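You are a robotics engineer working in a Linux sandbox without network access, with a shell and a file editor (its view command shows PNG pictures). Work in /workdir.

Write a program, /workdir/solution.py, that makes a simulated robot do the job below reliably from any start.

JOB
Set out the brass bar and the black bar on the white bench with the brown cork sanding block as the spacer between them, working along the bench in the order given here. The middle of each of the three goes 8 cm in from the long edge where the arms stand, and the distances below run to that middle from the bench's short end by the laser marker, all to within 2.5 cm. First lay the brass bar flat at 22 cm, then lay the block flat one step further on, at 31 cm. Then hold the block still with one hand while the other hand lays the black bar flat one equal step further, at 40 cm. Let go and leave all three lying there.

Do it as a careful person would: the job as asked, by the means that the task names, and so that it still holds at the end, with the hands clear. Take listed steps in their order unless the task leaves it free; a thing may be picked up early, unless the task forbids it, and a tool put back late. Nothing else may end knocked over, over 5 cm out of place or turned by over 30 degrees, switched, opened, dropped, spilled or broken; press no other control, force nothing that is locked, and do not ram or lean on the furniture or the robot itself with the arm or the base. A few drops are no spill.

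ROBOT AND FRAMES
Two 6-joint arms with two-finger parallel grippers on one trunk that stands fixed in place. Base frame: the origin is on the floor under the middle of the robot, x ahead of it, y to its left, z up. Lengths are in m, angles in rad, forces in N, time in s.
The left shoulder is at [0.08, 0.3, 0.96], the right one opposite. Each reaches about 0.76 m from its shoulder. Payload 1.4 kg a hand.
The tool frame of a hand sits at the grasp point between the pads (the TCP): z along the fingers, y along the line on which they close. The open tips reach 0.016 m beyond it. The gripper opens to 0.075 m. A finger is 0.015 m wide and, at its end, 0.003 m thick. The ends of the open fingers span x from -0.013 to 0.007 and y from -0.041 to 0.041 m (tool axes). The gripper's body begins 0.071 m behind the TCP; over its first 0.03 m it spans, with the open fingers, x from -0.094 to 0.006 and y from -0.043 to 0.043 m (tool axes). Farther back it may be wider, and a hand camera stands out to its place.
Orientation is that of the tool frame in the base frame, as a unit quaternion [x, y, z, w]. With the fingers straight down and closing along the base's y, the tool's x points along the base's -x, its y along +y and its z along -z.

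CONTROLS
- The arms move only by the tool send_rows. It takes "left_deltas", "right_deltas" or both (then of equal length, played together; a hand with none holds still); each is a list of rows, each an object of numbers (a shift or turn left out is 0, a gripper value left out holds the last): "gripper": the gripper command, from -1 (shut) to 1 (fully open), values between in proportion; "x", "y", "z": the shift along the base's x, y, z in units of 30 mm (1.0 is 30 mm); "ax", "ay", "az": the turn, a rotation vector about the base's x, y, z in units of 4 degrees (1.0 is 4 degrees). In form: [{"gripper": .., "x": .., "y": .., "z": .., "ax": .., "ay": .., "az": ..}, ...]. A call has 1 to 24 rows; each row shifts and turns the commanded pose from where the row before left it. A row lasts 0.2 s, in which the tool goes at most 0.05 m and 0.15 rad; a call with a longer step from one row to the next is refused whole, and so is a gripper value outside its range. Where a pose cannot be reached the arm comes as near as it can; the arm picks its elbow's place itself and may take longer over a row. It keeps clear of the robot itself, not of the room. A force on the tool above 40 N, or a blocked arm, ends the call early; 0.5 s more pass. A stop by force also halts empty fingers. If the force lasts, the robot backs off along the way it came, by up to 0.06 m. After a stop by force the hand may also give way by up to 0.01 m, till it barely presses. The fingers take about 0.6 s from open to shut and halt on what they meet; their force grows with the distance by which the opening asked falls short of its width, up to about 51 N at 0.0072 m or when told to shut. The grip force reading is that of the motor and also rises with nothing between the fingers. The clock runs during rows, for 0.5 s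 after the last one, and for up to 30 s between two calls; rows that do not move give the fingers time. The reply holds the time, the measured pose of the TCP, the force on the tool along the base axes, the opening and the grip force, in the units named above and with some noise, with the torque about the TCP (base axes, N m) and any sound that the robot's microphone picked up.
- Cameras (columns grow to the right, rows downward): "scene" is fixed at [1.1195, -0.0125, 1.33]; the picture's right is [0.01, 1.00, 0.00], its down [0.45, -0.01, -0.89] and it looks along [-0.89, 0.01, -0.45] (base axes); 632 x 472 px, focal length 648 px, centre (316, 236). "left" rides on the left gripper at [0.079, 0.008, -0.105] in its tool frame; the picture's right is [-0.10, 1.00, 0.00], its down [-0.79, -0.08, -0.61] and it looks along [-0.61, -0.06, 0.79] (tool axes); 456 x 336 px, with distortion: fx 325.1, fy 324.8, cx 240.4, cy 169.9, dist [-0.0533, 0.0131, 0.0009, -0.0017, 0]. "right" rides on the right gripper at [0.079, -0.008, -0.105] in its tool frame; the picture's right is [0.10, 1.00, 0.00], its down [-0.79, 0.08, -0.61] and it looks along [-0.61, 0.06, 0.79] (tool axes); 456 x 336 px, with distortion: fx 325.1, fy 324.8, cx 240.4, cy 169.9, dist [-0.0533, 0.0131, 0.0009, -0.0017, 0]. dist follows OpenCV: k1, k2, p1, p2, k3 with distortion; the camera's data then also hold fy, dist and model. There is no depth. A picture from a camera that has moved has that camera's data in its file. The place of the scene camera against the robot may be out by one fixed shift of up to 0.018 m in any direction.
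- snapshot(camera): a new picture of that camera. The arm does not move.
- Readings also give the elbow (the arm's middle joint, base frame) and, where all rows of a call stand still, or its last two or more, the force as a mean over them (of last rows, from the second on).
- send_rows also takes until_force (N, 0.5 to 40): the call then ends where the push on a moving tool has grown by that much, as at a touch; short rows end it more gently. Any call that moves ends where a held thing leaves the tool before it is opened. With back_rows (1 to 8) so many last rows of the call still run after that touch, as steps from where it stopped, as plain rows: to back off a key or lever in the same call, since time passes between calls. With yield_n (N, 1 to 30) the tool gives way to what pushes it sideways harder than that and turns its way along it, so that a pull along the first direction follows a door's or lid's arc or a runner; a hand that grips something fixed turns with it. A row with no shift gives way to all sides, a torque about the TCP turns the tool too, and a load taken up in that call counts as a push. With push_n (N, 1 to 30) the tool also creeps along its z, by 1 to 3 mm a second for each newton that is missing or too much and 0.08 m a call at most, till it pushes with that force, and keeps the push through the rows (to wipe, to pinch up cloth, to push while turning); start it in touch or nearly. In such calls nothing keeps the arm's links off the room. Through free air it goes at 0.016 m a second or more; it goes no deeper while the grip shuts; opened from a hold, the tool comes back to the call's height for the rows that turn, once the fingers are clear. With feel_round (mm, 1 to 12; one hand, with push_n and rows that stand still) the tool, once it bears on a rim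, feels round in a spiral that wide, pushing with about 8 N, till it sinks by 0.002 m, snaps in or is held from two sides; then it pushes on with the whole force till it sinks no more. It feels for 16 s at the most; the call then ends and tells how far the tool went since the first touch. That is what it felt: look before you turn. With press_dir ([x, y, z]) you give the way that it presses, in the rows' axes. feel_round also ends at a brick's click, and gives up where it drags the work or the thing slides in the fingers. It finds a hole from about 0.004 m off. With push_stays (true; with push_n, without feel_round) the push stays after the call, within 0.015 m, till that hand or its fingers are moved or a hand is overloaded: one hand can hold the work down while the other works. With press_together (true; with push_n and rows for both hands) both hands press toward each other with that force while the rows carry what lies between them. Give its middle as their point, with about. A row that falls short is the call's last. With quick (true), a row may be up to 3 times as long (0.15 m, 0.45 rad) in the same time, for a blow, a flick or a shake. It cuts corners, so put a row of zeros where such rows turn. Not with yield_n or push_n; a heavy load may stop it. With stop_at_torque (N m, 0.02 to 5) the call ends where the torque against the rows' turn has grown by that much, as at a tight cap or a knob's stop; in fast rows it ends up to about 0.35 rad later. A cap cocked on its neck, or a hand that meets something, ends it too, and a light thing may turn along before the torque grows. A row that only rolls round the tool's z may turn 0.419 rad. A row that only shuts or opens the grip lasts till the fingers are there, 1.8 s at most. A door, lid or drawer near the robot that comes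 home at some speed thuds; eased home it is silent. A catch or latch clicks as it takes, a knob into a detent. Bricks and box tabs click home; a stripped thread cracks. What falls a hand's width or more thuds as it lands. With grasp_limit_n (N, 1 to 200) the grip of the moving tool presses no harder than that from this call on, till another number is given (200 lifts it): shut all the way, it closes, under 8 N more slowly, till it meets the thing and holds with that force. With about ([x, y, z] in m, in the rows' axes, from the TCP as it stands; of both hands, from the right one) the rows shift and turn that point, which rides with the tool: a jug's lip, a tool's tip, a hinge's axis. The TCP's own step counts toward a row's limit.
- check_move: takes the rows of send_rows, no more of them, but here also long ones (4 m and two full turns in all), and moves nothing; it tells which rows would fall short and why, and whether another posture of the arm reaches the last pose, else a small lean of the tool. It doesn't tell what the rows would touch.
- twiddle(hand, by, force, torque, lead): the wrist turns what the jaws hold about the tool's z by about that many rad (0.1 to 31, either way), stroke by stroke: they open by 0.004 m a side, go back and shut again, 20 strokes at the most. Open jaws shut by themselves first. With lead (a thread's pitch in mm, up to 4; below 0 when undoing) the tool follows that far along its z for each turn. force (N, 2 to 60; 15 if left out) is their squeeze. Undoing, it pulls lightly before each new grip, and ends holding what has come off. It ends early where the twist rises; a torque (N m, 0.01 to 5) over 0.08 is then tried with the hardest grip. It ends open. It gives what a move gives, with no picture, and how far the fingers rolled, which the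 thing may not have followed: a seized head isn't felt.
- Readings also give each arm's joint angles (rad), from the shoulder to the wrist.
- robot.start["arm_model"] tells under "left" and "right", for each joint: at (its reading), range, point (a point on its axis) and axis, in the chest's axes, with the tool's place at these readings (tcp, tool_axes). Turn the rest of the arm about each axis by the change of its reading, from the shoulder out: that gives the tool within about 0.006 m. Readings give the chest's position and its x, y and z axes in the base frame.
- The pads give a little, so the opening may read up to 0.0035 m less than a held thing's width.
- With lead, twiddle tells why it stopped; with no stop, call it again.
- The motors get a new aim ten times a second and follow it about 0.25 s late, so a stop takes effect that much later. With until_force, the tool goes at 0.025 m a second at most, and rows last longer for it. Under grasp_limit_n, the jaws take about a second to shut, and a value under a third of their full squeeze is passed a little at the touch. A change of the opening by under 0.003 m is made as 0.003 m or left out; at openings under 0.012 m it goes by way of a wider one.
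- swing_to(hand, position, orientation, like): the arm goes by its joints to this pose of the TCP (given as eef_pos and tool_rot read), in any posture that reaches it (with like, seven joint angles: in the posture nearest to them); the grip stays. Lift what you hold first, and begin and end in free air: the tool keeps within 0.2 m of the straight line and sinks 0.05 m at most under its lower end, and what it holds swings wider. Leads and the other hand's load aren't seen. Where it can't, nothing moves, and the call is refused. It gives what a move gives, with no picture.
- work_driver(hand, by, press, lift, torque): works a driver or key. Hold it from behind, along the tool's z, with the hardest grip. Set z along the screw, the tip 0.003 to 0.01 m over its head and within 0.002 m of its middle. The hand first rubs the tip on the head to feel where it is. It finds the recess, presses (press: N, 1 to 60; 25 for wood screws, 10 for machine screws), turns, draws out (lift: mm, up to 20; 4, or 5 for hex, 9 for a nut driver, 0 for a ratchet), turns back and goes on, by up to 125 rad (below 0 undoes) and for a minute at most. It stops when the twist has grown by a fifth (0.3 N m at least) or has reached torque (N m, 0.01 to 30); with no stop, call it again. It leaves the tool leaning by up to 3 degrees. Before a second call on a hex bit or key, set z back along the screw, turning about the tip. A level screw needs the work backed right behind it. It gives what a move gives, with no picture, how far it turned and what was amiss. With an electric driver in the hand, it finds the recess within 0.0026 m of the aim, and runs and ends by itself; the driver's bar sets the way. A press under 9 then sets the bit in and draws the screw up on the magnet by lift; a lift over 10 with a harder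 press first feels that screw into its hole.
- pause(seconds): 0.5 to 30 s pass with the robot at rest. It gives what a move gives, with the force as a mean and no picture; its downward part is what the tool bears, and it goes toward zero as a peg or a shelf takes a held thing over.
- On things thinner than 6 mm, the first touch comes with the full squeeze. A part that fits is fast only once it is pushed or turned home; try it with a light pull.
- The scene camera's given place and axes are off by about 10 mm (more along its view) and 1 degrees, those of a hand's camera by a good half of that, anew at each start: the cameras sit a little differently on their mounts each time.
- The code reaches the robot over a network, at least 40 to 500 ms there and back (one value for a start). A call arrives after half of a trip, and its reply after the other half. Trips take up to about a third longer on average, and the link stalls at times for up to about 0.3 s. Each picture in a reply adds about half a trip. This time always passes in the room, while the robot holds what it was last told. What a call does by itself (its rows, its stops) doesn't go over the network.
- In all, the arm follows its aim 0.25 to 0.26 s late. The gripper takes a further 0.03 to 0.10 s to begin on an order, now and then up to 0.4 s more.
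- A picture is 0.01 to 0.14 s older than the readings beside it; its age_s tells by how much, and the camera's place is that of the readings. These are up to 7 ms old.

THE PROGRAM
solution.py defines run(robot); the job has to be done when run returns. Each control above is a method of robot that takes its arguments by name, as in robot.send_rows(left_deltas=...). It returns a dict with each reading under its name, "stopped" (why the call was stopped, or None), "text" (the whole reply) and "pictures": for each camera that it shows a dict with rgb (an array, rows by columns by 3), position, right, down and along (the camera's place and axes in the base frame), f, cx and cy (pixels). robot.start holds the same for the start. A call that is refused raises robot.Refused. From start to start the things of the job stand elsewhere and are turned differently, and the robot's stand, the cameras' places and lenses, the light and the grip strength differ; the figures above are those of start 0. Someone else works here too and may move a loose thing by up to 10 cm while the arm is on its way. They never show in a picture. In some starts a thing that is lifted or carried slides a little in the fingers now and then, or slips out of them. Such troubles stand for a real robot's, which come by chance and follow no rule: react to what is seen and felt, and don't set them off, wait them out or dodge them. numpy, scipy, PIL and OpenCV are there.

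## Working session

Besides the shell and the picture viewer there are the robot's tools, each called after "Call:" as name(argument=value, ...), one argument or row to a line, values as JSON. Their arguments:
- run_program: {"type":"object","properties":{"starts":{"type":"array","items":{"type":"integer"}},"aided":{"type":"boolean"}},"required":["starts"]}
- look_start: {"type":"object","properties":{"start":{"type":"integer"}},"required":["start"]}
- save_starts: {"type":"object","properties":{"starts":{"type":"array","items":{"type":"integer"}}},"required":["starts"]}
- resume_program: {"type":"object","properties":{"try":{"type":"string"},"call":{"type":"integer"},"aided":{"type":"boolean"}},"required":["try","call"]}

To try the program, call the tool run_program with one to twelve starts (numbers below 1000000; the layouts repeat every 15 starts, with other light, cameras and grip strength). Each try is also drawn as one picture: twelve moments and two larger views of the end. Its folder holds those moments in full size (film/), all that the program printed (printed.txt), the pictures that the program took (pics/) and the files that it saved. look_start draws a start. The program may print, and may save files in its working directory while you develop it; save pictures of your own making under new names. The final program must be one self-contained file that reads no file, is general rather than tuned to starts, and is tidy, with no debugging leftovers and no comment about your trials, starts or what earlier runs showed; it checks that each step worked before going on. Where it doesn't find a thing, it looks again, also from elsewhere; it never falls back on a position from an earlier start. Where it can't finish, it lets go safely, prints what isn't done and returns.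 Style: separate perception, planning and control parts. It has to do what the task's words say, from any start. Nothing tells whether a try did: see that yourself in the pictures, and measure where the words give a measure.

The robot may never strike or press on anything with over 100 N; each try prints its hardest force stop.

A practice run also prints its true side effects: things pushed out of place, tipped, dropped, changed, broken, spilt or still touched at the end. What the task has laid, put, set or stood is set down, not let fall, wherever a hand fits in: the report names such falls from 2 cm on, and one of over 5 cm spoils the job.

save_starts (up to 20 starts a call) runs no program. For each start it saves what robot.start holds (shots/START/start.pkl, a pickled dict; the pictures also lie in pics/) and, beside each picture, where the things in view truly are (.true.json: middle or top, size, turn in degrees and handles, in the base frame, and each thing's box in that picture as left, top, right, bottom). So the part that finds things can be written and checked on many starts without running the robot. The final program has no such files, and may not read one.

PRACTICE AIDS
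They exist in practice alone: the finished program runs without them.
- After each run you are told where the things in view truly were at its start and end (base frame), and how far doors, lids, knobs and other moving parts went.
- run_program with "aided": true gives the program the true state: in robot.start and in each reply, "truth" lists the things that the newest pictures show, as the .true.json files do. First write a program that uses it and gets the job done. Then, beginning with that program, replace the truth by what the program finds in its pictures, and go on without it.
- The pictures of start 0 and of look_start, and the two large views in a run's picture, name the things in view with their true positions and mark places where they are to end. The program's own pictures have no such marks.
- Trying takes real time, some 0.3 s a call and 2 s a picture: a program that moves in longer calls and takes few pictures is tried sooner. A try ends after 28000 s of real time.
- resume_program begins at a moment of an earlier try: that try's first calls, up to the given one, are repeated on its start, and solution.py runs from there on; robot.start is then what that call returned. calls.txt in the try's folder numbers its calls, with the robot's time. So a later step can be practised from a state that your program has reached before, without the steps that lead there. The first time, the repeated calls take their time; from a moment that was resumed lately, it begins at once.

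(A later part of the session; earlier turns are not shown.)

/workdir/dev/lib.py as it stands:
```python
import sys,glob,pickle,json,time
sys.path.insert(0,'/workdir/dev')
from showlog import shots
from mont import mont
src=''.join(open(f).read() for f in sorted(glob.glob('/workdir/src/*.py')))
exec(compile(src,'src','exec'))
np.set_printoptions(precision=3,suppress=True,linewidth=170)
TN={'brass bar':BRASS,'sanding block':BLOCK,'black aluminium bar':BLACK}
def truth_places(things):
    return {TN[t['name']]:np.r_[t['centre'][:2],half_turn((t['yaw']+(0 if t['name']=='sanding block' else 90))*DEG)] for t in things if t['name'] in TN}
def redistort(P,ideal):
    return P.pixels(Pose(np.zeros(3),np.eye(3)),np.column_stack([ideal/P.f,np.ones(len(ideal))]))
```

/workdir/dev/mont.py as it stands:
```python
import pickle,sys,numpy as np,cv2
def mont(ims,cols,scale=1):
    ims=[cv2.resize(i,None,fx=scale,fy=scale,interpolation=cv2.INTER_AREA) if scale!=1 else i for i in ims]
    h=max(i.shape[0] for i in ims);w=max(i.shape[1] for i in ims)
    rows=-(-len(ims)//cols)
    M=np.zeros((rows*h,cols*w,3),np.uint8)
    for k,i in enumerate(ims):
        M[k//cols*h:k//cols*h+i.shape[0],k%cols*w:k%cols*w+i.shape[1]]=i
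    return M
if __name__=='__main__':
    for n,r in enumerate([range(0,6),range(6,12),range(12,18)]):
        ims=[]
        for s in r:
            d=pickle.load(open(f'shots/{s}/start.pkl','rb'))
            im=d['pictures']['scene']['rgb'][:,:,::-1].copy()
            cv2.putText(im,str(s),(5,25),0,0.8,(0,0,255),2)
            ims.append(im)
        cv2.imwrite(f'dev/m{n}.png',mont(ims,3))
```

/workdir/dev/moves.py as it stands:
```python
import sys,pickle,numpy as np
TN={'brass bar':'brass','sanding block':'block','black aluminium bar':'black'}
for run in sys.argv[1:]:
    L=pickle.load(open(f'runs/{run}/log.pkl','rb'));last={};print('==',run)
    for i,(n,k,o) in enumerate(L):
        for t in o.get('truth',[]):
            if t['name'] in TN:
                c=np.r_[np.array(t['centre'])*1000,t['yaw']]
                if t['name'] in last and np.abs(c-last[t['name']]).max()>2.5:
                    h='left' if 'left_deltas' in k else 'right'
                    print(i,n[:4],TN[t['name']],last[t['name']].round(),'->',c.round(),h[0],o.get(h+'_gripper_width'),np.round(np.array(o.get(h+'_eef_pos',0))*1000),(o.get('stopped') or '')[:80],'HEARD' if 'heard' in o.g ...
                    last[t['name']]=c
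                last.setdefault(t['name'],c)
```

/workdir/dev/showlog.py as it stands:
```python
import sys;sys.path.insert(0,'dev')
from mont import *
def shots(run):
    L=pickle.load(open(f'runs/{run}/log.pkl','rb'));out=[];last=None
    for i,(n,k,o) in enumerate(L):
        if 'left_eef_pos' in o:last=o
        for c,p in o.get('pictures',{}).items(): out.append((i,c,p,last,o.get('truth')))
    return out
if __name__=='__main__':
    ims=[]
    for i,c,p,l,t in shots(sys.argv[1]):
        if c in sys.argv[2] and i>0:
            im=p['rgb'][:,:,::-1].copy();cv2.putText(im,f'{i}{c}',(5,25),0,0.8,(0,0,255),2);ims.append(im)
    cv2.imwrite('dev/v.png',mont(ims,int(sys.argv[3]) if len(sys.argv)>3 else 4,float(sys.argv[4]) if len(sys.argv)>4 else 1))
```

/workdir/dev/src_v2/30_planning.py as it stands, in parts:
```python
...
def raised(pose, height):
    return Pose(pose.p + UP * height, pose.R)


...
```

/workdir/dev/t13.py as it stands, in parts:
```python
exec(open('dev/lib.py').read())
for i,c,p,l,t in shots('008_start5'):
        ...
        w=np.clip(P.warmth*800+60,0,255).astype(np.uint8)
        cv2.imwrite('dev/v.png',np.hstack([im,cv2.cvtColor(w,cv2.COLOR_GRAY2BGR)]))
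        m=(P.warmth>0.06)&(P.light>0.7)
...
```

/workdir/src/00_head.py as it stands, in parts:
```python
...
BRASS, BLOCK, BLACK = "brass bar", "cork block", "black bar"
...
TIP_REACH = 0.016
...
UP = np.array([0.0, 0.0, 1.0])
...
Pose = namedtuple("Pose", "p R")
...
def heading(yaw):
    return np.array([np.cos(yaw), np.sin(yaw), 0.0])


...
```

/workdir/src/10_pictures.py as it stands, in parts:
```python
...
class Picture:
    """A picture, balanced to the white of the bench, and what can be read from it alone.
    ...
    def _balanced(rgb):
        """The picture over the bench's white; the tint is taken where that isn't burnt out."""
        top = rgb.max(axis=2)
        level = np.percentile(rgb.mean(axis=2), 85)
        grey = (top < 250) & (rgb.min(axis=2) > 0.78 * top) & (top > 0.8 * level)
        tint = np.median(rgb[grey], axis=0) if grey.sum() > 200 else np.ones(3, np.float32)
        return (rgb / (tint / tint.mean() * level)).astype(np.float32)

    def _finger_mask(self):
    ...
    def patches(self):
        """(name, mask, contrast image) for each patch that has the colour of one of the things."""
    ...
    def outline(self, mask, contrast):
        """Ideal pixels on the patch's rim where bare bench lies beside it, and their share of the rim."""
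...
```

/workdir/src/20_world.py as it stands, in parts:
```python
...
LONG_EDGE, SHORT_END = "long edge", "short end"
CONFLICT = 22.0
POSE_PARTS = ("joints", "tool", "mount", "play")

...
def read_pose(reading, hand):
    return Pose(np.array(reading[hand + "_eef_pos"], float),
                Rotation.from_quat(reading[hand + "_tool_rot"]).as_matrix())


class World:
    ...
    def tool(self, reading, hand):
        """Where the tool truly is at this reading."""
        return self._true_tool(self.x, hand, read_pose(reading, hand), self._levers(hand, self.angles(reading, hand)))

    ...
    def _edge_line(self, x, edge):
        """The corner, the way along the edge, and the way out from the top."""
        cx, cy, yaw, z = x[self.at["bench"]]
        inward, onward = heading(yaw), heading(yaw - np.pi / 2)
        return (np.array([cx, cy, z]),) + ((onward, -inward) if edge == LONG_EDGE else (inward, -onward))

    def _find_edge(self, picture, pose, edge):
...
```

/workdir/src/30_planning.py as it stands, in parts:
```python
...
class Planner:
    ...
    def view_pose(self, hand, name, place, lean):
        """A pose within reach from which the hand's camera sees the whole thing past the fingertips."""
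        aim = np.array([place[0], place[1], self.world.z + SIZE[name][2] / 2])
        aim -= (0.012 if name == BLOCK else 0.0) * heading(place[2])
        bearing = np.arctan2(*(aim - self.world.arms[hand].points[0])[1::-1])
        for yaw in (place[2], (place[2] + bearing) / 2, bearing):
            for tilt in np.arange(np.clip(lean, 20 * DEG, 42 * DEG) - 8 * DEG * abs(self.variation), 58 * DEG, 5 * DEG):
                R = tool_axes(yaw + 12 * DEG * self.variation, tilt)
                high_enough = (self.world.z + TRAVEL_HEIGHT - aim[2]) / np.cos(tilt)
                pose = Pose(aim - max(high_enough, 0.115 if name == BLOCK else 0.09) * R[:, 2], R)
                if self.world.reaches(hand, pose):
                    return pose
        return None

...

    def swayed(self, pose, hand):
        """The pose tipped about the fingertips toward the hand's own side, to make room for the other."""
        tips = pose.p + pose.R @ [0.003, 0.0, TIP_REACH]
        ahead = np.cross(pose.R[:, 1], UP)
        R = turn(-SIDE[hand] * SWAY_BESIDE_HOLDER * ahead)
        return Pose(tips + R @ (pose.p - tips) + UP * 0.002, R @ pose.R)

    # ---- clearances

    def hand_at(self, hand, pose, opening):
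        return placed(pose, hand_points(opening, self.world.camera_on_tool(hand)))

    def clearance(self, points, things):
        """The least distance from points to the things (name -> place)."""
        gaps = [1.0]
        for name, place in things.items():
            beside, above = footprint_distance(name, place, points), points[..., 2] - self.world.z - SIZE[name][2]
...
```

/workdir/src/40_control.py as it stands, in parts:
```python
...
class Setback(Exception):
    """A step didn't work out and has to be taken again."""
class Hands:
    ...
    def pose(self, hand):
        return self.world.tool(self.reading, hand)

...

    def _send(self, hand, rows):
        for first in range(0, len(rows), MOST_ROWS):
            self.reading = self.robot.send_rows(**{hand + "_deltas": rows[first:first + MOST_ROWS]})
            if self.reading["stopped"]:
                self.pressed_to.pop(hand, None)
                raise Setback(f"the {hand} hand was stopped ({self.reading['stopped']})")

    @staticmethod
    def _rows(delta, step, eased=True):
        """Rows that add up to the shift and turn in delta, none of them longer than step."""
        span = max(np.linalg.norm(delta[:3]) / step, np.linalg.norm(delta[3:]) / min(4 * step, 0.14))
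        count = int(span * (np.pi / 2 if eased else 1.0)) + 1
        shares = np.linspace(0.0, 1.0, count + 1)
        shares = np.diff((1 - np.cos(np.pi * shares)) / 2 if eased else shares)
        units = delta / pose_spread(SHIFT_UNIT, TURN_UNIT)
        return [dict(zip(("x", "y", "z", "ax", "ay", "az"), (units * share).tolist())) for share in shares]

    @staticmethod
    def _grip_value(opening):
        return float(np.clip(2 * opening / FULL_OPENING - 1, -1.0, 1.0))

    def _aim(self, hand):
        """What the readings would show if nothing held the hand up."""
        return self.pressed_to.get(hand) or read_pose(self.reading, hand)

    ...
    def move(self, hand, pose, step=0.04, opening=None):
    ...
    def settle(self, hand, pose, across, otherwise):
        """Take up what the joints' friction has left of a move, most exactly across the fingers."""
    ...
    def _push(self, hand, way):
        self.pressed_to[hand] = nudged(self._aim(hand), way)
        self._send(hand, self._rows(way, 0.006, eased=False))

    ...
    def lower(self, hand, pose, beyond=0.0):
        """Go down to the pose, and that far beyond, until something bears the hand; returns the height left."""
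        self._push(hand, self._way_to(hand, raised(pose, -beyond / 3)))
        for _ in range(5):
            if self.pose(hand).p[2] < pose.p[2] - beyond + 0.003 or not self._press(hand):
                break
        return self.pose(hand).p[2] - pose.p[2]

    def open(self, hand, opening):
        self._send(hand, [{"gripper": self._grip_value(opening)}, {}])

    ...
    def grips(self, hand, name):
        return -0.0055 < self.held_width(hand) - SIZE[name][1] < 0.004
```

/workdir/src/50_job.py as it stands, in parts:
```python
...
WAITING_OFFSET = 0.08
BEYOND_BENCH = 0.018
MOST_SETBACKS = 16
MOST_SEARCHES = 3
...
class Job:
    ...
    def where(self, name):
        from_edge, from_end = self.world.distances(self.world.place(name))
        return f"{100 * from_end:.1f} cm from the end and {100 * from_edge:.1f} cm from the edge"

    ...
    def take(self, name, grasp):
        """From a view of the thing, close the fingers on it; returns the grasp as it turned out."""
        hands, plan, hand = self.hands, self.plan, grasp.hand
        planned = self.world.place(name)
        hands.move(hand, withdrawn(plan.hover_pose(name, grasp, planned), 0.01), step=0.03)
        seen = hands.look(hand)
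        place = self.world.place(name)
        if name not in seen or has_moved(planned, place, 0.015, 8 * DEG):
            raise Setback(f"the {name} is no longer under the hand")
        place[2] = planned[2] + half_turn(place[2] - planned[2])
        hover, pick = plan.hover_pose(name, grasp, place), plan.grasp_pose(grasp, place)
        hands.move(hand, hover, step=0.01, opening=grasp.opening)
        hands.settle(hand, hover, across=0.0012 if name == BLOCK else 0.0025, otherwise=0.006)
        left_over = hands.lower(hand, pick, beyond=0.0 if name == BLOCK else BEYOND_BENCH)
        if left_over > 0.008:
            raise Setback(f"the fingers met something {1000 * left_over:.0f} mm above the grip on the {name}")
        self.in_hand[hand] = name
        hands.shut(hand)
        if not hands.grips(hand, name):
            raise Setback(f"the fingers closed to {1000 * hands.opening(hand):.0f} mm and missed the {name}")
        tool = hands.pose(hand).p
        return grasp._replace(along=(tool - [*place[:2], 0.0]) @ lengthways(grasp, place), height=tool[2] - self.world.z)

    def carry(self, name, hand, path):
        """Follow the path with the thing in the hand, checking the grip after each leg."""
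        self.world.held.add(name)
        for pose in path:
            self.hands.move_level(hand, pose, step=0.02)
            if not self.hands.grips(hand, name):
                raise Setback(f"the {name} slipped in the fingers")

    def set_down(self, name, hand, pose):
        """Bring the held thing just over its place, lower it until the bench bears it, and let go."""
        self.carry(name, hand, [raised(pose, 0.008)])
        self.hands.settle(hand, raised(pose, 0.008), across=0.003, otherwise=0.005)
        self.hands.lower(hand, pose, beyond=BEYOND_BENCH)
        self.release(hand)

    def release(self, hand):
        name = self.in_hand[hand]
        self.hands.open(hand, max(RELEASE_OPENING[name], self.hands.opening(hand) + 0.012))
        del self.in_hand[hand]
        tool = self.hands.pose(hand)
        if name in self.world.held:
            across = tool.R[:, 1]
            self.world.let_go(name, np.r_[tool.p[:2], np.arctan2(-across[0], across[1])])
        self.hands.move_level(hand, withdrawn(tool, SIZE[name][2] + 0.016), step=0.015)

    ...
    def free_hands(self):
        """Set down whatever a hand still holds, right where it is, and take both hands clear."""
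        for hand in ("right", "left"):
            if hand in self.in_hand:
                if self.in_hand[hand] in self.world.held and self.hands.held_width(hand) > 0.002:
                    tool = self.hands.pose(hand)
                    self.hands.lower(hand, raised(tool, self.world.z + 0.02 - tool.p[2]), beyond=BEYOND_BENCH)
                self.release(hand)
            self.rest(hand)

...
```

```bash
cd /workdir && grep -n "passed its limit" runs/013_start12/trace.txt | head; awk '/the brass bar lies/{f=1} f' runs/013_start12/trace.txt | head -60 | cut -c1-260; python3 dev/moves.py 013_start12 | cut -c1-170
```

```text
105:83 130.8 set_down/release/release/open left n 2 cmd [0 0 0] got [ -2.2   0.8 -10.1] true [487.4  76.7 891.4] lean 42 F [-0.4, -0.7, 0.0] w 0.0749 0.1  stopped in row 1 (left hand): the force on the tool passed its limit at 40 N (the readings
106:>>> the left hand was stopped (stopped in row 1 (left hand): the force on the tool passed its limit at 40 N (the readings are from after the stop); the commanded pose is now the measured one)
>>> the brass bar lies 22.1 cm from the end and 8.0 cm from the edge
59 94.8 free_hands/rest/travel/move left n 9 cmd [-158.2  133.4   22.4] got [-154.1  133.7   20.8] true [303.9 300.3 995. ] lean 5 F [3.3, -1.2, 1.2] w 0.0749 0.0  
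60 run/work/check_row/look/look {'camera': 'scene'}
      seen [399.6 387.8   0.2 872. ] [11, 11] cork 1 [636. 184.   0.] e[3. 2. 0.] | brass1 [480. 166.  -0.] e[1. 1. 1.] | black1 [ 597. -183.    0.] e[2. 0. 0.] hints ['black bar']
61 99.2 look_at/look_from/travel/move left n 12 cmd [ 259.7 -108.4   -7.2] got [ 254.4 -106.3   -4. ] true [558.7 198.5 987.6] lean 32 F [-10.0, 2.5, -3.5] w 0.0749 0.0  
62 find/look_at/look_from/look/look {'camera': 'left'}
      seen [399.3 388.    0.2 872. ] [11, 11] cork 1 [635. 185.   0.] e[2. 3. 0.] hints ['black bar']
63 lay/transfer/pick_up/look/look {'camera': 'scene'}
      seen [399.4 388.1   0.2 872.2] [12, 12] cork 1 [635. 185.   0.] e[2. 3. 0.] | brass1 [480. 167.  -0.] e[1. 2. 1.] | black1 [ 596. -182.    0.] e[1. 1. 0.] hints ['black bar']
64 102.9 transfer/pick_up/take/move left n 5 cmd [ 70.  -16.4 -47.6] got [ 69.4 -16.9 -46.3] true [629.8 184.2 939.5] lean 40 F [-1.1, 0.4, 0.2] w 0.0749 0.1  
65 transfer/pick_up/take/look/look {'camera': 'left'}
      seen [399.2 388.1   0.2 872.1] [12, 12] cork 0 [635. 185.   0.] e[2. 3. 0.] hints ['black bar']
66 105.0 transfer/pick_up/take/move left n 2 cmd [  5.2   1.3 -11. ] got [ 7.7 -1.8 -5.1] true [637.9 181.8 933.9] lean 41 F [-6.7, 2.7, -0.6] w 0.0749 0.1  
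67 106.1 pick_up/take/settle/move left n 1 cmd [-2.5  3.1 -5.9] got [-2.3  2.9 -7.9] true [635.5 184.6 926.1] lean 40 F [2.3, -1.1, 2.8] w 0.0749 0.1  
68 108.3 pick_up/take/lower/_push left n 6 cmd [ -0.1   0.2 -31. ] got [  0.5   0.5 -30.6] true [635.9 185.2 895.5] lean 40 F [5.2, -2.1, 2.0] w 0.0749 0.0  
69 110.4 transfer/pick_up/take/shut left n 2 cmd [0 0 0] got [ 0.4 -0.7 -0.6] true [636.3 184.5 894.8] lean 40 F [4.2, -1.5, 3.6] w 0.0611 53.9  
70 112.0 transfer/carry/move_level/move left n 2 cmd [ 1.  -0.4 21.6] got [-1.2  0.4 14.5] true [635.1 184.9 909.4] lean 39 F [-8.8, 1.5, -1.9] w 0.0611 53.6  
71 113.1 transfer/carry/move_level/move left n 1 cmd [ 1.2 -0.3  7.3] got [0.1 0.  2.8] true [635.2 184.9 912.2] lean 39 F [-2.1, -0.1, -0.3] w 0.0611 53.9  
72 115.5 transfer/carry/move_level/move left n 7 cmd [-36.9 -70.    4.4] got [-35.6 -68.1  -2.1] true [600.7 116.5 910.2] lean 39 F [9.0, -3.4, 0.5] w 0.0611 53.9  
73 116.6 transfer/carry/move_level/move left n 1 cmd [-1.3 -1.9  6.5] got [-1.9 -1.7  6.2] true [598.9 114.7 916.4] lean 40 F [8.3, -2.6, 0.8] w 0.0611 53.9  
74 119.7 transfer/carry/move_level/move left n 10 cmd [-118.   -35.    -0.6] got [-116.5  -36.     2.1] true [483.2  77.  919.4] lean 40 F [3.5, -1.0, -0.9] w 0.0611 53.9  
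75 121.0 set_down/carry/move_level/move left n 2 cmd [ -1.4   1.  -16.7] got [-0.7  1.  -9.5] true [482.5  77.9 909.9] lean 41 F [3.8, -2.8, 2.2] w 0.0611 53.8  
76 122.2 set_down/carry/move_level/move left n 1 cmd [-0.7 -0.  -7.2] got [ 0.6  0.8 -1. ] true [483.   78.8 908.9] lean 41 F [2.6, -2.4, 3.9] w 0.0611 53.2  
77 123.3 transfer/set_down/settle/move left n 1 cmd [-1.3 -0.8 -6.2] got [-0.3 -1.  -0.3] true [482.7  77.7 908.6] lean 41 F [-2.7, 1.7, 3.5] w 0.0611 54.3  
78 124.5 transfer/set_down/settle/move left n 1 cmd [-1.   0.2 -5.9] got [-0.3 -0.6 -0.2] true [482.5  77.2 908.3] lean 41 F [-1.2, 0.2, 5.9] w 0.0611 53.8  
79 125.6 transfer/set_down/settle/move left n 1 cmd [-0.7  0.8 -5.7] got [ 0.9  1.  -0.8] true [483.3  78.2 907.6] lean 41 F [-5.1, 2.6, 5.7] w 0.0611 53.6  
80 126.8 transfer/set_down/settle/move left n 1 cmd [-1.6 -0.2 -4.9] got [ 1.1 -0.2 -3. ] true [484.4  78.  904.5] lean 41 F [-5.2, 3.9, 5.1] w 0.0611 53.8  
81 128.3 transfer/set_down/lower/_push left n 3 cmd [ -2.7  -0.  -15.8] got [ 4.6 -2.1 -2.6] true [489.1  75.9 901.8] lean 42 F [-0.1, -0.8, 11.9] w 0.0611 53.6  
82 129.5 set_down/lower/_press/_push left n 1 cmd [ 0.  0. -5.] got [ 0.5 -0.1 -0.3] true [489.7  75.9 901.5] lean 42 F [-2.5, 0.5, 12.9] w 0.0611 54.1  
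83 130.8 set_down/release/release/open left n 2 cmd [0 0 0] got [ -2.2   0.8 -10.1] true [487.4  76.7 891.4] lean 42 F [-0.4, -0.7, 0.0] w 0.0749 0.1  stopped in row 1 (left hand): the force on the tool passed its limit at 40 N (the readings
>>> the left hand was stopped (stopped in row 1 (left hand): the force on the tool passed its limit at 40 N (the readings are from after the stop); the commanded pose is now the measured one)
84 run/work/free_hands/held_width/_wait {'seconds': 0.8}
85 133.9 free_hands/release/release/open left n 2 cmd [0 0 0] got [ 0.  -0.1 -0.1] true [487.4  76.6 891.3] lean 42 F [-0.2, -0.8, 0.3] w 0.0749 0.1  
86 136.0 release/release/move_level/move left n 6 cmd [-23.1   0.2  45.6] got [-24.5   2.1  34.3] true [462.9  78.2 926. ] lean 40 F [0.6, 0.3, -3.0] w 0.0749 0.0  
87 137.3 release/release/move_level/move left n 2 cmd [ 1.4 -1.9 11.3] got [ 0.5 -2.9 11.5] true [463.5  75.3 937.4] lean 41 F [1.9, -0.8, -2.8] w 0.0749 0.0  
88 138.7 free_hands/rest/travel/move left n 2 cmd [-9.8  0.1 19.4] got [-9.4 -0.4 19.5] true [454.2  74.7 957. ] lean 42 F [3.9, -2.2, -1.2] w 0.0749 0.1  
89 141.8 free_hands/rest/travel/move left n 11 cmd [-151.2  229.1   35.4] got [-150.7  227.7   40.3] true [ 300.2  298.5 1001.8] lean 5 F [1.1, -0.3, -0.6] w 0.0749 0.1  
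90 run/work/check_row/look/look {'camera': 'scene'}
      seen [399.3 388.1   0.2 872.3] [13, 13] cork 1 [486.  78.  -0.] e[ 1.  2. -0.] | brass1 [479. 167.  -0.] e[0. 2. 1.] | black1 [ 597. -182.    0.] e[2. 1. 0.] hints ['black bar']
91 145.8 look_at/look_from/travel/move left n 11 cmd [ 110.7 -236.3  -13.7] got [ 108.6 -233.8  -10. ] true [412.1  68.3 988.4] lean 32 F [-3.9, 4.2, -2.6] w 0.0749 0.0  
92 find/look_at/look_from/look/look {'camera': 'left'}
      seen [398.5 388.    0.3 872.8] [13, 13] cork 1 [485.  78.   0.] e[0. 2. 0.] | brass1 [479. 167.  -0.] e[-0.  2.  1.] hints ['black bar']
93 lay/transfer/pick_up/look/look {'camera': 'scene'}
      seen [398.4 388.1   0.3 872.9] [14, 14] cork 1 [485.  78.   0.] e[0. 2. 0.] | brass1 [479. 167.  -0.] e[-0.  2.  1.] | black1 [ 596. -182.    0.] e[1. 1. 0.] hints ['black bar']
94 149.6 transfer/pick_up/take/move left n 5 cmd [ 70.9   7.6 -47.7] got [ 73.6   5.5 -42.2] true [483.2  76.  944.3] lean 41 F [0.5, -1.9, 2.4] w 0.0749 0.0  
95 transfer/pick_up/take/look/look {'camera': 'left'}
      seen [398.3 388.    0.3 873. ] [14, 14] cork 0 [485.  78.   0.] e[0. 2. 0.] | brass0 [479. 167.   0.] e[-0.  2.  1.] hints ['black bar']
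96 151.9 transfer/pick_up/take/move left n 3 cmd [  2.2   3.1 -15.7] got [  1.6   2.3 -14.7] true [484.8  77.2 929.9] lean 40 F [-0.2, -1.3, 1.2] w 0.0749 0.0  
97 154.0 pick_up/take/lower/_push left n 6 cmd [  0.8   0.7 -34. ] got [  0.5  -0.3 -34.5] true [485.1  77.  895.4] lean 40 F [-4.1, 1.2, 1.5] w 0.0749 0.1  
98 156.0 transfer/pick_up/take/shut left n 2 cmd [0 0 0] got [ 0.   0.3 -0.5] true [485.1  77.3 894.9] lean 40 F [-0.9, -0.4, 1.5] w 0.0611 54.3  
99 157.6 transfer/carry/move_level/move left n 2 cmd [-0.3 -0.6 20.8] got [-3.9  2.3  5.6] true [481.1  79.6 900.6] lean 38 F [-0.6, 1.0, -2.5] w 0.0611 53.7  
100 159.0 transfer/carry/move_level/move left n 2 cmd [ 3.9 -2.2 16.2] got [ 4.4 -3.1 13.5] true [485.7  76.5 914. ] lean 40 F [0.3, -0.3, -3.2] w 0.0621 0.7  
101 transfer/carry/grips/held_width/_wait {'seconds': 0.8}
102 161.9 transfer/carry/move_level/move left n 1 cmd [-5.6  2.1  2.5] got [-2.3  1.1  9.3] true [483.4  77.5 923.3] lean 41 F [5.2, -2.8, 0.8] w 0.0611 54.2  
103 163.0 transfer/carry/move_level/move left n 1 cmd [-3.2  0.9 -6.6] got [-4.   1.6 -6.7] true [479.4  79.1 916.7] lean 40 F [5.8, -3.9, 0.6] w 0.0611 54.3  
104 164.4 set_down/carry/move_level/move left n 2 cmd [  0.9  -0.7 -13.9] got [ 1.3 -0.7 -4.9] true [480.7  78.4 911.7] lean 41 F [-1.1, 0.4, 1.8] w 0.0611 53.9  
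105 165.5 set_down/carry/move_level/move left n 1 cmd [-0.4 -0.  -9. ] got [ -1.9   0.4 -10.4] true [478.7  78.8 901.4] lean 40 F [-1.0, 1.8, 0.9] w 0.0611 53.8  
106 167.1 transfer/set_down/lower/_push left n 3 cmd [  1.6  -0.5 -12.6] got [ 6.  -2.5 -1.1] true [484.8  76.4 900.2] lean 41 F [0.3, -1.3, 6.0] w 0.0611 53.9  
107 168.2 set_down/lower/_press/_push left n 1 cmd [ 0.  0. -5.] got [ 0.5 -0.3 -1.3] true [485.3  76.1 898.8] lean 42 F [1.4, -0.9, 7.8] w 0.0611 53.8  
108 169.7 set_down/release/release/open left n 2 cmd [0 0 0] got [-1.6  1.6 -7.3] true [483.6  77.7 891.6] lean 41 F [0.6, -1.2, 3.5] w 0.0749 0.0  
== 013_start12
30 send brass [583. 273. 878. -90.] -> [585. 273. 892. -90.] l 0.0117 [588. 270. 910.]  
31 send brass [585. 273. 892. -90.] -> [585. 272. 896. -90.] l 0.0117 [588. 270. 913.]  
32 send brass [585. 272. 896. -90.] -> [534. 237. 878. -69.] l 0.0 [533. 236. 917.] stopped in row 6 (left hand): the held thing left the tool; the commanded pose i 
48 send brass [534. 237. 878. -69.] -> [532. 238. 892. -69.] l 0.0117 [530. 235. 909.]  
50 send brass [532. 238. 892. -69.] -> [481. 171. 896. -89.] l 0.0117 [479. 168. 913.]  
51 send brass [481. 171. 896. -89.] -> [477. 167. 885. -90.] l 0.0117 [475. 164. 902.]  
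52 send brass [477. 167. 885. -90.] -> [479. 165. 878. -91.] l 0.0117 [477. 162. 894.]  
70 send block [633. 182. 890.   0.] -> [632. 181. 905.   0.] l 0.0611 [636. 179. 915.]  
72 send block [632. 181. 905.   0.] -> [597. 115. 895.  -1.] l 0.0611 [600. 111. 916.]  
73 send block [597. 115. 895.  -1.] -> [595. 113. 901.  -1.] l 0.0611 [598. 110. 922.]  
74 send block [595. 113. 901.  -1.] -> [479.  78. 904.  -1.] l 0.0611 [482.  74. 924.]  
75 send block [479.  78. 904.  -1.] -> [478.  78. 895.  -1.] l 0.0611 [481.  75. 915.]  
80 send block [478.  78. 895.  -1.] -> [479.  78. 892.  -1.] l 0.0611 [483.  75. 910.]  
81 send block [479.  78. 892.  -1.] -> [484.  77. 890.   0.] l 0.0611 [488.  72. 907.]  
99 send block [484.  77. 890.   0.] -> [481.  78. 895.   0.] l 0.0611 [482.  76. 906.]  
100 send block [481.  78. 895.   0.] -> [486.  76. 905.   0.] l 0.0621 [487.  73. 919.]  
102 send block [486.  76. 905.   0.] -> [484.  77. 914.   0.] l 0.0611 [484.  74. 928.]  
103 send block [484.  77. 914.   0.] -> [480.  79. 908.   0.] l 0.0611 [480.  76. 922.]  
104 send block [480.  79. 908.   0.] -> [482.  78. 904.   0.] l 0.0611 [482.  75. 917.]  
105 send block [482.  78. 904.   0.] -> [480.  79. 893.   0.] l 0.0611 [480.  75. 906.]  
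106 send block [480.  79. 893.   0.] -> [486.  76. 893.  -1.] l 0.0611 [486.  73. 905.]  
108 send block [486.  76. 893.  -1.] -> [486.  76. 890.  -1.] l 0.0749 [485.  74. 897.]  
124 send black [ 595. -183.  878.  -90.] -> [ 596. -180.  878.  -91.] r 0.0117 [ 582. -182.  887.]  
125 send black [ 596. -180.  878.  -91.] -> [ 592. -182.  880.  -91.] r 0.0117 [ 578. -183.  891.]  
126 send black [ 592. -182.  880.  -91.] -> [ 597. -181.  900.  -91.] r 0.0117 [ 583. -181.  910.]  
127 send black [ 597. -181.  900.  -91.] -> [485. -90. 905. -90.] r 0.0117 [470. -90. 915.]  
128 send black [485. -90. 905. -90.] -> [480. -92. 901. -90.] r 0.0117 [465. -92. 911.]  
139 send black [480. -92. 901. -90.] -> [477. -18. 896. -90.] r 0.0117 [462. -20. 907.]  
140 send black [477. -18. 896. -90.] -> [482.  -9. 890. -90.] r 0.0117 [468. -12. 901.]  
141 send black [482.  -9. 890. -90.] -> [482. -10. 887. -90.] r 0.0117 [467. -13. 898.]  
142 send black [482. -10. 887. -90.] -> [482.  -9. 880. -90.] r 0.0117 [468. -13. 890.]  
143 send black [482.  -9. 880. -90.] -> [486.  -7. 880. -90.] r 0.0117 [471. -10. 889.]  
```

```bash
cd /workdir && awk '/the brass bar lies/{f=1} f' runs/013_start6/trace.txt | head -24 | cut -c1-260; echo; awk '/holding the block/{f=1} f' runs/013_start0/trace.txt | head -30 | cut -c1-260;  python3 dev/moves.py 013_start0 | cut -c1-170
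```

```text
>>> the brass bar lies 22.4 cm from the end and 8.3 cm from the edge
42 53.6 free_hands/rest/travel/move left n 8 cmd [-46.5 183.2  29.4] got [-47.8 182.8  26.7] true [298.  299.4 994.6] lean 4 F [0.9, -1.0, -1.0] w 0.0745 0.0  
43 run/work/check_row/look/look {'camera': 'scene'}
      seen [294.8 336.9   0.6 872.9] [8, 7] cork 1 [558. 122.  -0.] e[ 1.  5. -0.] | brass1 [379. 114.  -0.] e[-0.  3.  1.] | black1 [ 515. -214.    0.] e[ 1. -1.  0.] hints []
44 57.2 look_at/look_from/travel/move left n 11 cmd [ 193.  -172.9   -5. ] got [ 193.  -172.8    1. ] true [488.3 122.  992.6] lean 31 F [4.6, -2.5, 2.3] w 0.0745 0.0  
45 find/look_at/look_from/look/look {'camera': 'left'}
      seen [294.8 336.9   0.6 872.9] [8, 7]  hints []
>>> looking for the cork block
46 60.4 find/rest/travel/move left n 11 cmd [-191.2  173.3    1.7] got [-187.3  173.    -2.1] true [303.2 299.4 993.5] lean 5 F [6.2, -2.2, 2.5] w 0.0745 0.1  
47 transfer/pick_up/find/look/look {'camera': 'scene'}
      seen [294.9 337.    0.5 872.7] [9, 8] cork 1 [558. 122.  -0.] e[ 1.  5. -0.] | brass1 [378. 114.  -0.] e[-1.  3.  1.] | black1 [ 514. -214.    0.] e[ 0. -1.  0.] hints []
48 63.7 look_at/look_from/travel/move left n 10 cmd [ 192.1 -162.2   -0.9] got [ 188.1 -159.6    0.6] true [490.7 135.2 990.9] lean 27 F [-7.7, 3.8, -3.7] w 0.0745 0.1  
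49 find/look_at/look_from/look/look {'camera': 'left'}
      seen [294.3 337.6   0.5 872.7] [9, 8] cork 1 [557. 122.  -0.] e[ 0.  5. -0.] hints []
50 lay/transfer/pick_up/look/look {'camera': 'scene'}
      seen [294.6 337.7   0.5 872.6] [10, 9] cork 1 [558. 122.  -0.] e[ 1.  5. -0.] | brass1 [378. 115.  -0.] e[-1.  4.  1.] | black1 [ 514. -214.    0.] e[ 0. -1.  0.] hints []
51 66.7 transfer/pick_up/take/move left n 5 cmd [ 64.  -14.8 -50.1] got [ 63.3 -15.5 -47.2] true [551.9 120.9 941.5] lean 30 F [-1.0, 0.1, -0.4] w 0.0745 0.0  
52 transfer/pick_up/take/look/look {'camera': 'left'}
      seen [294.4 337.9   0.5 872.6] [10, 9] cork 0 [558. 122.  -0.] e[ 1.  5. -0.] hints []
53 68.3 transfer/pick_up/take/move left n 3 cmd [  5.3   0.5 -14.1] got [  5.2  -1.  -13.8] true [557.3 120.1 929.1] lean 30 F [-4.0, 1.4, 0.0] w 0.0745 0.1  
54 69.2 pick_up/take/settle/move left n 1 cmd [ 0.1  1.5 -0.3] got [ 1.5  0.4 -0.3] true [558.8 120.5 928.7] lean 30 F [1.6, 0.1, 0.1] w 0.0745 0.0  
55 71.1 pick_up/take/lower/_push left n 6 cmd [ -1.2   1.  -33. ] got [ -0.8   1.6 -37.6] true [557.8 122.3 891.2] lean 30 F [6.8, -3.8, 3.3] w 0.0745 0.1  
56 72.9 transfer/pick_up/take/shut left n 2 cmd [0 0 0] got [ 0.7 -0.7  0.1] true [558.5 121.6 891.2] lean 30 F [3.1, -2.2, 0.3] w 0.061 57.6  
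57 74.2 transfer/carry/move_level/move left n 2 cmd [ 0.8 -0.1 16.7] got [-1.2  0.2 12.7] true [557.4 121.7 903.9] lean 30 F [-1.4, 0.2, -2.0] w 0.061 57.9  

>>> holding the block
100 147.2 lay_beside_held_block/carry/move_level/move right n 7 cmd [-0.9 77.  -4.7] got [-3.7 71.2 -6.5] true [ 412.1 -125.6  907.1] lean 41 F [-1.6, -1.8, -0.2] w 0.0118 51.2  
101 148.2 set_down/carry/move_level/move right n 1 cmd [ 2.8  5.8 -6. ] got [ 4.3  8.3 -3.3] true [ 416.5 -117.2  903.4] lean 42 F [-1.2, -1.6, 0.8] w 0.0118 50.9  
102 149.3 lay_beside_held_block/set_down/settle/move right n 1 cmd [-1.5 -2.5 -2.7] got [ 0.5 -0.2  0.3] true [ 417.  -117.4  903.7] lean 42 F [0.0, -0.5, 0.9] w 0.0118 51.0  
103 150.7 lay_beside_held_block/set_down/lower/_push right n 3 cmd [ -1.9  -2.3 -16.8] got [ 2.7  0.  -8.6] true [ 419.7 -117.4  894.8] lean 43 F [-2.2, -1.9, 3.8] w 0.0118 51.0  
104 151.7 set_down/lower/_press/_push right n 1 cmd [ 0.  0. -5.] got [ 3.   2.4 -0.2] true [ 422.8 -114.9  894.4] lean 44 F [0.3, -1.6, 5.0] w 0.0118 50.8  
105 153.1 set_down/release/release/open right n 2 cmd [0 0 0] got [1.7 2.7 2. ] true [ 424.5 -112.2  896.3] lean 44 F [-0.4, -0.2, 5.1] w 0.0278 0.0  
106 154.8 release/release/move_level/move right n 4 cmd [-1.2  7.4 36.3] got [-12.2  -1.8  11.6] true [ 412.2 -114.   908.6] lean 43 F [1.8, 0.4, -0.9] w 0.0278 0.0  
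107 156.0 release/release/move_level/move right n 2 cmd [1.6 1.8 9.7] got [1.9 2.4 9.5] true [ 414.2 -111.6  918. ] lean 44 F [4.1, 1.1, -0.6] w 0.0278 0.1  
108 158.5 work/lay/lay_beside_held_block/move right n 8 cmd [-23.7 -84.8  19.3] got [-20.8 -80.   24.7] true [ 393.  -192.1  946.1] lean 41 F [1.0, 1.2, -0.2] w 0.0278 0.0  
109 159.9 lay_beside_held_block/release/release/open left n 2 cmd [0 0 0] got [-1.1  0.7 -5.5] true [474.9 -26.  895.5] lean 34 F [-0.8, 0.5, 1.6] w 0.0751 0.1  
110 162.1 release/release/move_level/move left n 6 cmd [-22.3   0.5  49.5] got [-21.1   2.9  30.1] true [453.7 -23.1 925.4] lean 33 F [-2.5, 3.1, -2.6] w 0.0751 0.0  
111 163.3 release/release/move_level/move left n 2 cmd [-1.9 -3.  15.8] got [-1.4 -2.7 17.8] true [452.2 -25.7 943.2] lean 35 F [-2.5, 3.6, -1.3] w 0.0751 0.1  
112 164.5 make_way_for/rest/travel/move left n 2 cmd [-8.7 -0.  16.9] got [-8.7 -0.9 15.3] true [443.4 -26.6 958.4] lean 35 F [-0.2, 1.4, -2.4] w 0.0751 0.0  
113 168.4 make_way_for/rest/travel/move left n 15 cmd [-144.7  324.5   43.9] got [-144.4  323.1   52.9] true [ 300.1  298.6 1009.3] lean 6 F [-1.9, -0.9, -1.6] w 0.0751 0.2  
114 170.6 look_at/look_from/travel/move right n 7 cmd [23.4 80.3 22.5] got [22.5 74.7 25.3] true [ 413.2 -118.4  969.2] lean 13 F [-4.3, -3.6, -3.0] w 0.0751 0.0  
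115 find/look_at/look_from/look/look {'camera': 'right'}
      seen [351.3 283.2   0.1 875.3] [12, 12] black1 [ 442. -116.   -1.] e[ 2. -1. -1.] | cork 0 [433. -27.  -0.] e[ 3. -2. -1.] hints []
>>> the black bar lies 39.9 cm from the end and 9.0 cm from the edge
116 173.9 free_hands/rest/travel/move right n 9 cmd [-115.1 -179.1   23.6] got [-113.  -175.8   20.8] true [ 302.1 -296.9  997.4] lean 5 F [3.9, 1.2, 1.3] w 0.0751 0.1  
117 run/work/check_row/look/look {'camera': 'scene'}
      seen [351.4 283.5   0.1 875.3] [13, 13] black1 [ 442. -115.   -1.] e[ 2. -0. -1.] | brass1 [434.  66.  -0.] e[ 2.  1. -0.] | cork 1 [433. -26.  -0.] e[ 3. -1. -1.] hints []
>>> done: the brass bar lies 21.8 cm from the end and 8.2 cm from the edge
>>> done: the cork block lies 31.0 cm from the end and 8.1 cm from the edge
>>> done: the black bar lies 39.9 cm from the end and 9.0 cm from the edge
== 013_start0
30 send brass [509. 174. 878. -90.] -> [508. 173. 888. -90.] l 0.0118 [512. 177. 900.]  
31 send brass [508. 173. 888. -90.] -> [510. 173. 895. -90.] l 0.0118 [513. 176. 907.]  
32 send brass [510. 173. 895. -90.] -> [490. 173. 903. -90.] l 0.0118 [493. 174. 915.]  
33 send brass [490. 173. 903. -90.] -> [430.  66. 905. -90.] l 0.0118 [433.  68. 918.]  
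34 send brass [430.  66. 905. -90.] -> [429.  66. 900. -90.] l 0.0118 [432.  68. 912.]  
35 send brass [429.  66. 900. -90.] -> [431.  64. 890. -90.] l 0.0118 [434.  67. 902.]  
36 send brass [431.  64. 890. -90.] -> [429.  65. 883. -90.] l 0.0118 [432.  67. 896.]  
37 send brass [429.  65. 883. -90.] -> [432.  64. 878. -90.] l 0.0118 [435.  67. 890.]  
56 send block [577. 100. 890.   0.] -> [577. 100. 906.   0.] l 0.0611 [584. 104. 910.]  
58 send block [577. 100. 906.   0.] -> [543.  24. 918.   0.] l 0.0611 [549.  26. 922.]  
59 send block [543.  24. 918.   0.] -> [541.  21. 910.   0.] l 0.0611 [547.  22. 914.]  
60 send block [541.  21. 910.   0.] -> [434. -26. 903.   0.] l 0.0611 [440. -24. 908.]  
61 send block [434. -26. 903.   0.] -> [430. -25. 911.   0.] l 0.0611 [436. -22. 917.]  
62 send block [430. -25. 911.   0.] -> [429. -25. 904.   0.] l 0.0611 [436. -22. 908.]  
64 send block [429. -25. 904.   0.] -> [431. -27. 890.   0.] l 0.0611 [438. -23. 895.]  
87 send black [ 542. -143.  878.  -90.] -> [ 542. -142.  893.  -90.] r 0.0118 [ 524. -139.  914.]  
88 send black [ 542. -142.  893.  -90.] -> [ 543. -142.  898.  -90.] r 0.0118 [ 526. -138.  919.]  
89 send black [ 543. -142.  898.  -90.] -> [ 432. -196.  902.  -90.] r 0.0118 [ 414. -192.  923.]  
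90 send black [ 432. -196.  902.  -90.] -> [ 430. -196.  899.  -90.] r 0.0118 [ 413. -192.  919.]  
100 send black [ 430. -196.  899.  -90.] -> [ 428. -126.  890.  -90.] r 0.0118 [ 409. -122.  912.]  
101 send black [ 428. -126.  890.  -90.] -> [ 433. -117.  887.  -90.] r 0.0118 [ 413. -114.  908.]  
103 send black [ 433. -117.  887.  -90.] -> [ 436. -116.  880.  -90.] r 0.0118 [ 417. -114.  900.]  
104 send black [ 436. -116.  880.  -90.] -> [ 440. -114.  880.  -90.] r 0.0118 [ 420. -111.  900.]  
```

```bash
cd /workdir && export OMP_NUM_THREADS=1 OPENBLAS_NUM_THREADS=1 && cat > dev/t16.py <<'E'
exec(open('dev/lib.py').read())
run,want=sys.argv[1],[int(a) for a in sys.argv[2].split(',')]
ims=[]
for i,c,p,l,t in shots(run):
    if i in want:
        P=Picture(c,p)
        im=p['rgb'][:,:,::-1].copy();ov=im.copy()
        for name,mask,con in P.patches():
            o,share=P.outline(mask,con)
            r,cc=np.nonzero(mask)
            print(i,name,mask.sum(),round(cc.mean()),round(r.mean()),len(o),round(share,2))
            col={BRASS:(0,255,255),BLOCK:(0,0,255),BLACK:(255,0,0)}[name]
            cv2.drawContours(ov,cv2.findContours(mask.astype(np.uint8),cv2.RETR_LIST,cv2.CHAIN_APPROX_NONE)[0],-1,col,1)
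            if len(o):
                for u,v in redistort(P,o): cv2.circle(ov,(int(round(u)),int(round(v))),1,(0,255,0),-1)
        ims+=[im,ov]
cv2.imwrite('dev/v.png',mont(ims,2,float(sys.argv[3]) if len(sys.argv)>3 else 1.5))
E
python3 dev/t16.py 013_start6 45,49
```

```text
45 brass bar 58242 219 79 40 0.56
45 cork block 57993 219 78 37 0.51
45 cork block 1100 440 196 50 0.4
45 cork block 827 209 200 55 0.65
45 cork block 301 244 257 46 0.71
45 cork block 519 199 261 95 0.69
45 brass bar 1533 189 319 35 0.45
45 brass bar 80 6 331 6 0.16
45 black bar 555 40 174 39 0.55
45 black bar 357 219 175 42 0.58
45 black bar 143 449 218 14 0.21
45 black bar 119 202 272 26 0.6
45 black bar 56 209 163 53 0.55
45 black bar 253 29 173 80 0.66
45 black bar 50 450 220 7 0.3
45 black bar 75 201 271 19 0.54
49 cork block 12864 236 72 75 0.91
49 brass bar 259 245 331 40 0.51
49 black bar 306 283 52 49 0.51
49 black bar 587 54 204 62 0.83
49 black bar 399 29 226 106 0.83
49 black bar 734 12 260 86 0.67
49 black bar 170 268 292 49 1.0
49 black bar 314 55 203 81 0.83
49 black bar 251 29 226 99 0.87
49 black bar 485 13 260 62 0.72
49 black bar 123 268 292 43 1.0
```

View /workdir/dev/v.png

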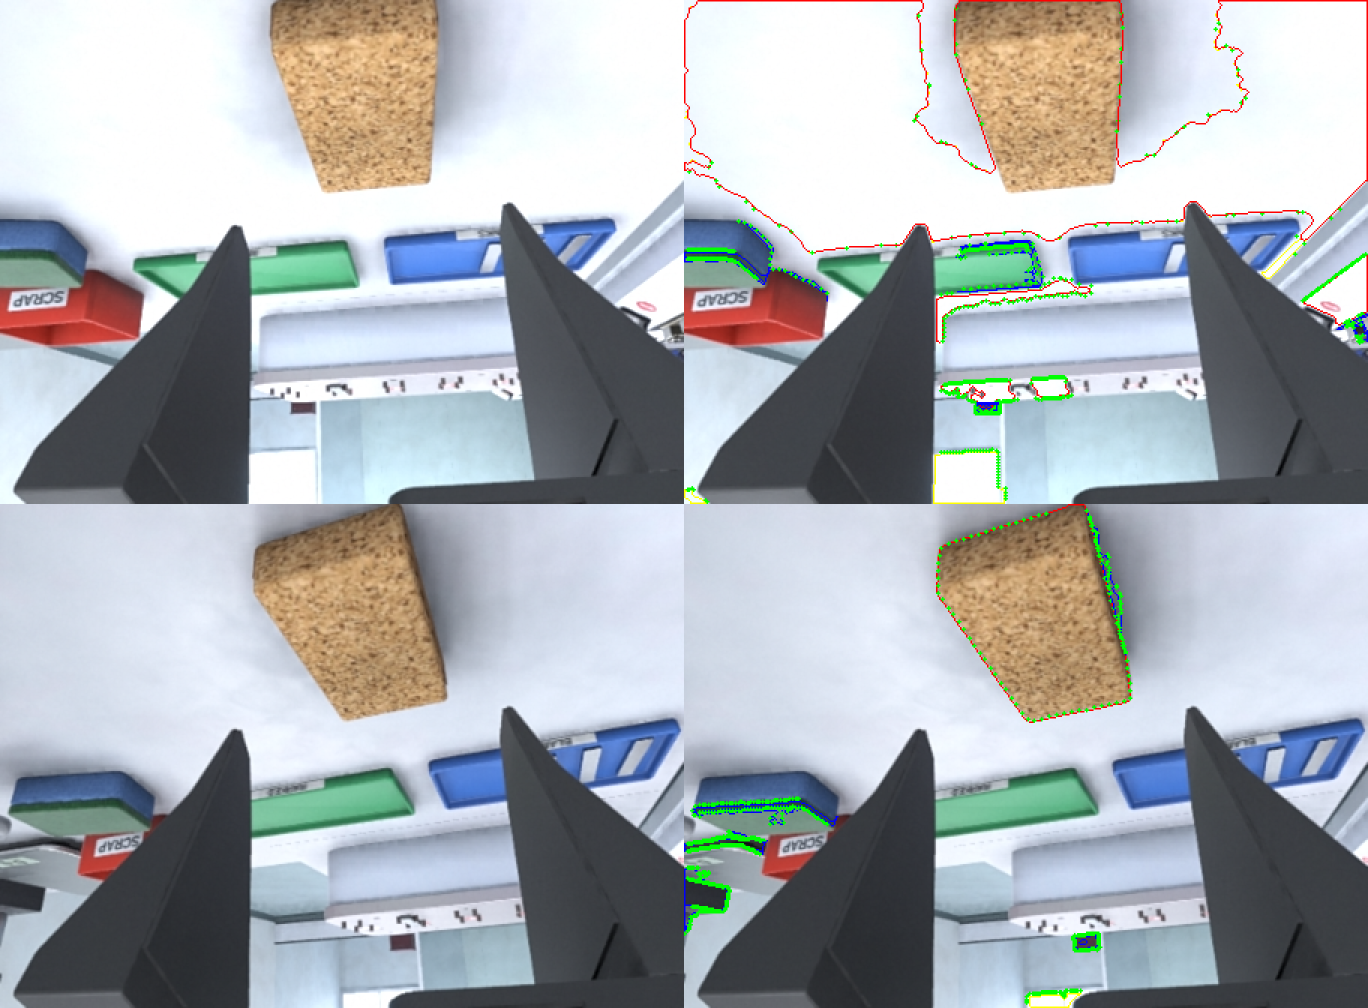

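```bash
cd /workdir && python3 - <<'E'
def sub(path,old,new):
    s=open(path).read()
    assert s.count(old)==1,(path,old,s.count(old))
    open(path,'w').write(s.replace(old,new))
sub('src/10_pictures.py','''        """The picture over the bench's white; the tint is taken where that isn't burnt out."""''','''        """The picture over the bench's white; a burnt-out channel counts as the pixel's brightest."""''')
sub('src/10_pictures.py','''        return (rgb / (tint / tint.mean() * level)).astype(np.float32)
''','''        balanced = rgb / (tint / tint.mean() * level)
        return np.where(rgb > 245, balanced.max(axis=2, keepdims=True), balanced).astype(np.float32)
''')
sub('src/30_planning.py',"aim -= (0.012 if name == BLOCK else 0.0)","aim -= (0.025 if name == BLOCK else 0.0)")
W='src/20_world.py'
sub(W,'''CONFLICT = 22.0
''','''SHADED_RIM = {LONG_EDGE: 0.0, SHORT_END: 0.004}  # how far inside each rounded edge the top starts to darken
CONFLICT = 22.0
''')
sub(W,'''        """The corner, the way along the edge, and the way out from the top."""
        cx, cy, yaw, z = x[self.at["bench"]]
        inward, onward = heading(yaw), heading(yaw - np.pi / 2)
        return (np.array([cx, cy, z]),) + ((onward, -inward) if edge == LONG_EDGE else (inward, -onward))
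''','''        """Where the edge's visible line starts at the corner, the way along it, and the way out from the top."""
        cx, cy, yaw, z = x[self.at["bench"]]
        inward, onward = heading(yaw), heading(yaw - np.pi / 2)
        along, outward = (onward, -inward) if edge == LONG_EDGE else (inward, -onward)
        return np.array([cx, cy, z]) - SHADED_RIM[edge] * outward, along, outward
''')
C='src/40_control.py'
sub(C,'''    def open(self, hand, opening):
''','''    def ease(self, hand):
        """Take back the downward press, so that the hand doesn't sink when its fingers open."""
        excess = read_pose(self.reading, hand).p[2] - self._aim(hand).p[2]
        if excess > 0.002:
            self._push(hand, np.r_[UP * excess, 0.0, 0.0, 0.0])

    def open(self, hand, opening):
''')
J='src/50_job.py'
sub(J,'''        self.carry(name, hand, [raised(pose, 0.008)])
        self.hands.settle(hand, raised(pose, 0.008), across=0.003, otherwise=0.005)
        self.hands.lower(hand, pose, beyond=BEYOND_BENCH)
        self.release(hand)
''','''        pose = self.plan.short_of_skid(pose)
        self.hands.move(hand, raised(pose, 0.01), step=0.01)
        if not self.hands.grips(hand, name):
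            raise Setback(f"the {name} slipped in the fingers")
        self.hands.lower(hand, pose, beyond=BEYOND_TO_LAY)
        self.release(hand)
''')
sub(J,"BEYOND_BENCH = 0.018\n","BEYOND_TO_PICK, BEYOND_TO_LAY = 0.018, 0.009\n")
sub(J,"beyond=0.0 if name == BLOCK else BEYOND_BENCH","beyond=0.0 if name == BLOCK else BEYOND_TO_PICK")
sub(J,"self.world.z + 0.02 - tool.p[2]), beyond=BEYOND_BENCH)","self.world.z + TIP_REACH - tool.p[2]), beyond=BEYOND_TO_LAY)")
sub(J,'''        self.hands.open(hand, max(''','''        self.hands.ease(hand)
        self.hands.open(hand, max(''')
sub('src/30_planning.py','''    # ---- clearances
''','''    @staticmethod
    def short_of_skid(pose):
        """The pose drawn back by as much as a leaning hand skids forward when it touches down."""
        return Pose(pose.p - 0.005 * pose.R[:, 2] * [1, 1, 0], pose.R)

    # ---- clearances
''')
E
export OMP_NUM_THREADS=1 OPENBLAS_NUM_THREADS=1; python3 dev/t16.py 013_start6 45 | head -3;  python3 dev/t16.py 008_start5 64 | head -3; dev/build.sh; cat dev/t8.py
```

```text
45 cork block 12492 240 58 53 0.74
45 black bar 721 36 172 45 0.57
45 black bar 157 449 218 39 0.58
64 brass bar 1555 228 89 86 1.0
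64 cork block 842 333 156 64 0.55
64 brass bar 98 299 199 23 0.42
exec(open('dev/lib.py').read())
for run in sys.argv[1:]:
    L=pickle.load(open(f'runs/{run}/log.pkl','rb'));W=World(L[0][2])
    sh=shots(run)
    for i,c,p,l,t in sh:
        P=Picture(c,p);t0=time.time()
        if i==0 and c!='scene':W._absorb_fingertips(P,l[c+'_gripper_width']);continue
        seen=W.absorb(P,l);T=truth_places(t)
        print(i,c,f'{time.time()-t0:.2f}',W.x[W.at['bench']]*[1,1,57.3,1],list(W.edges_seen.values()),' | '.join(f"{n[:5]} {((W.place(n)-T[n])*[1000,1000,57.3]).round() if n in T else 'NT'} {int(seen[n])}" for n in seen),list(W.hints));W.hints={}
```

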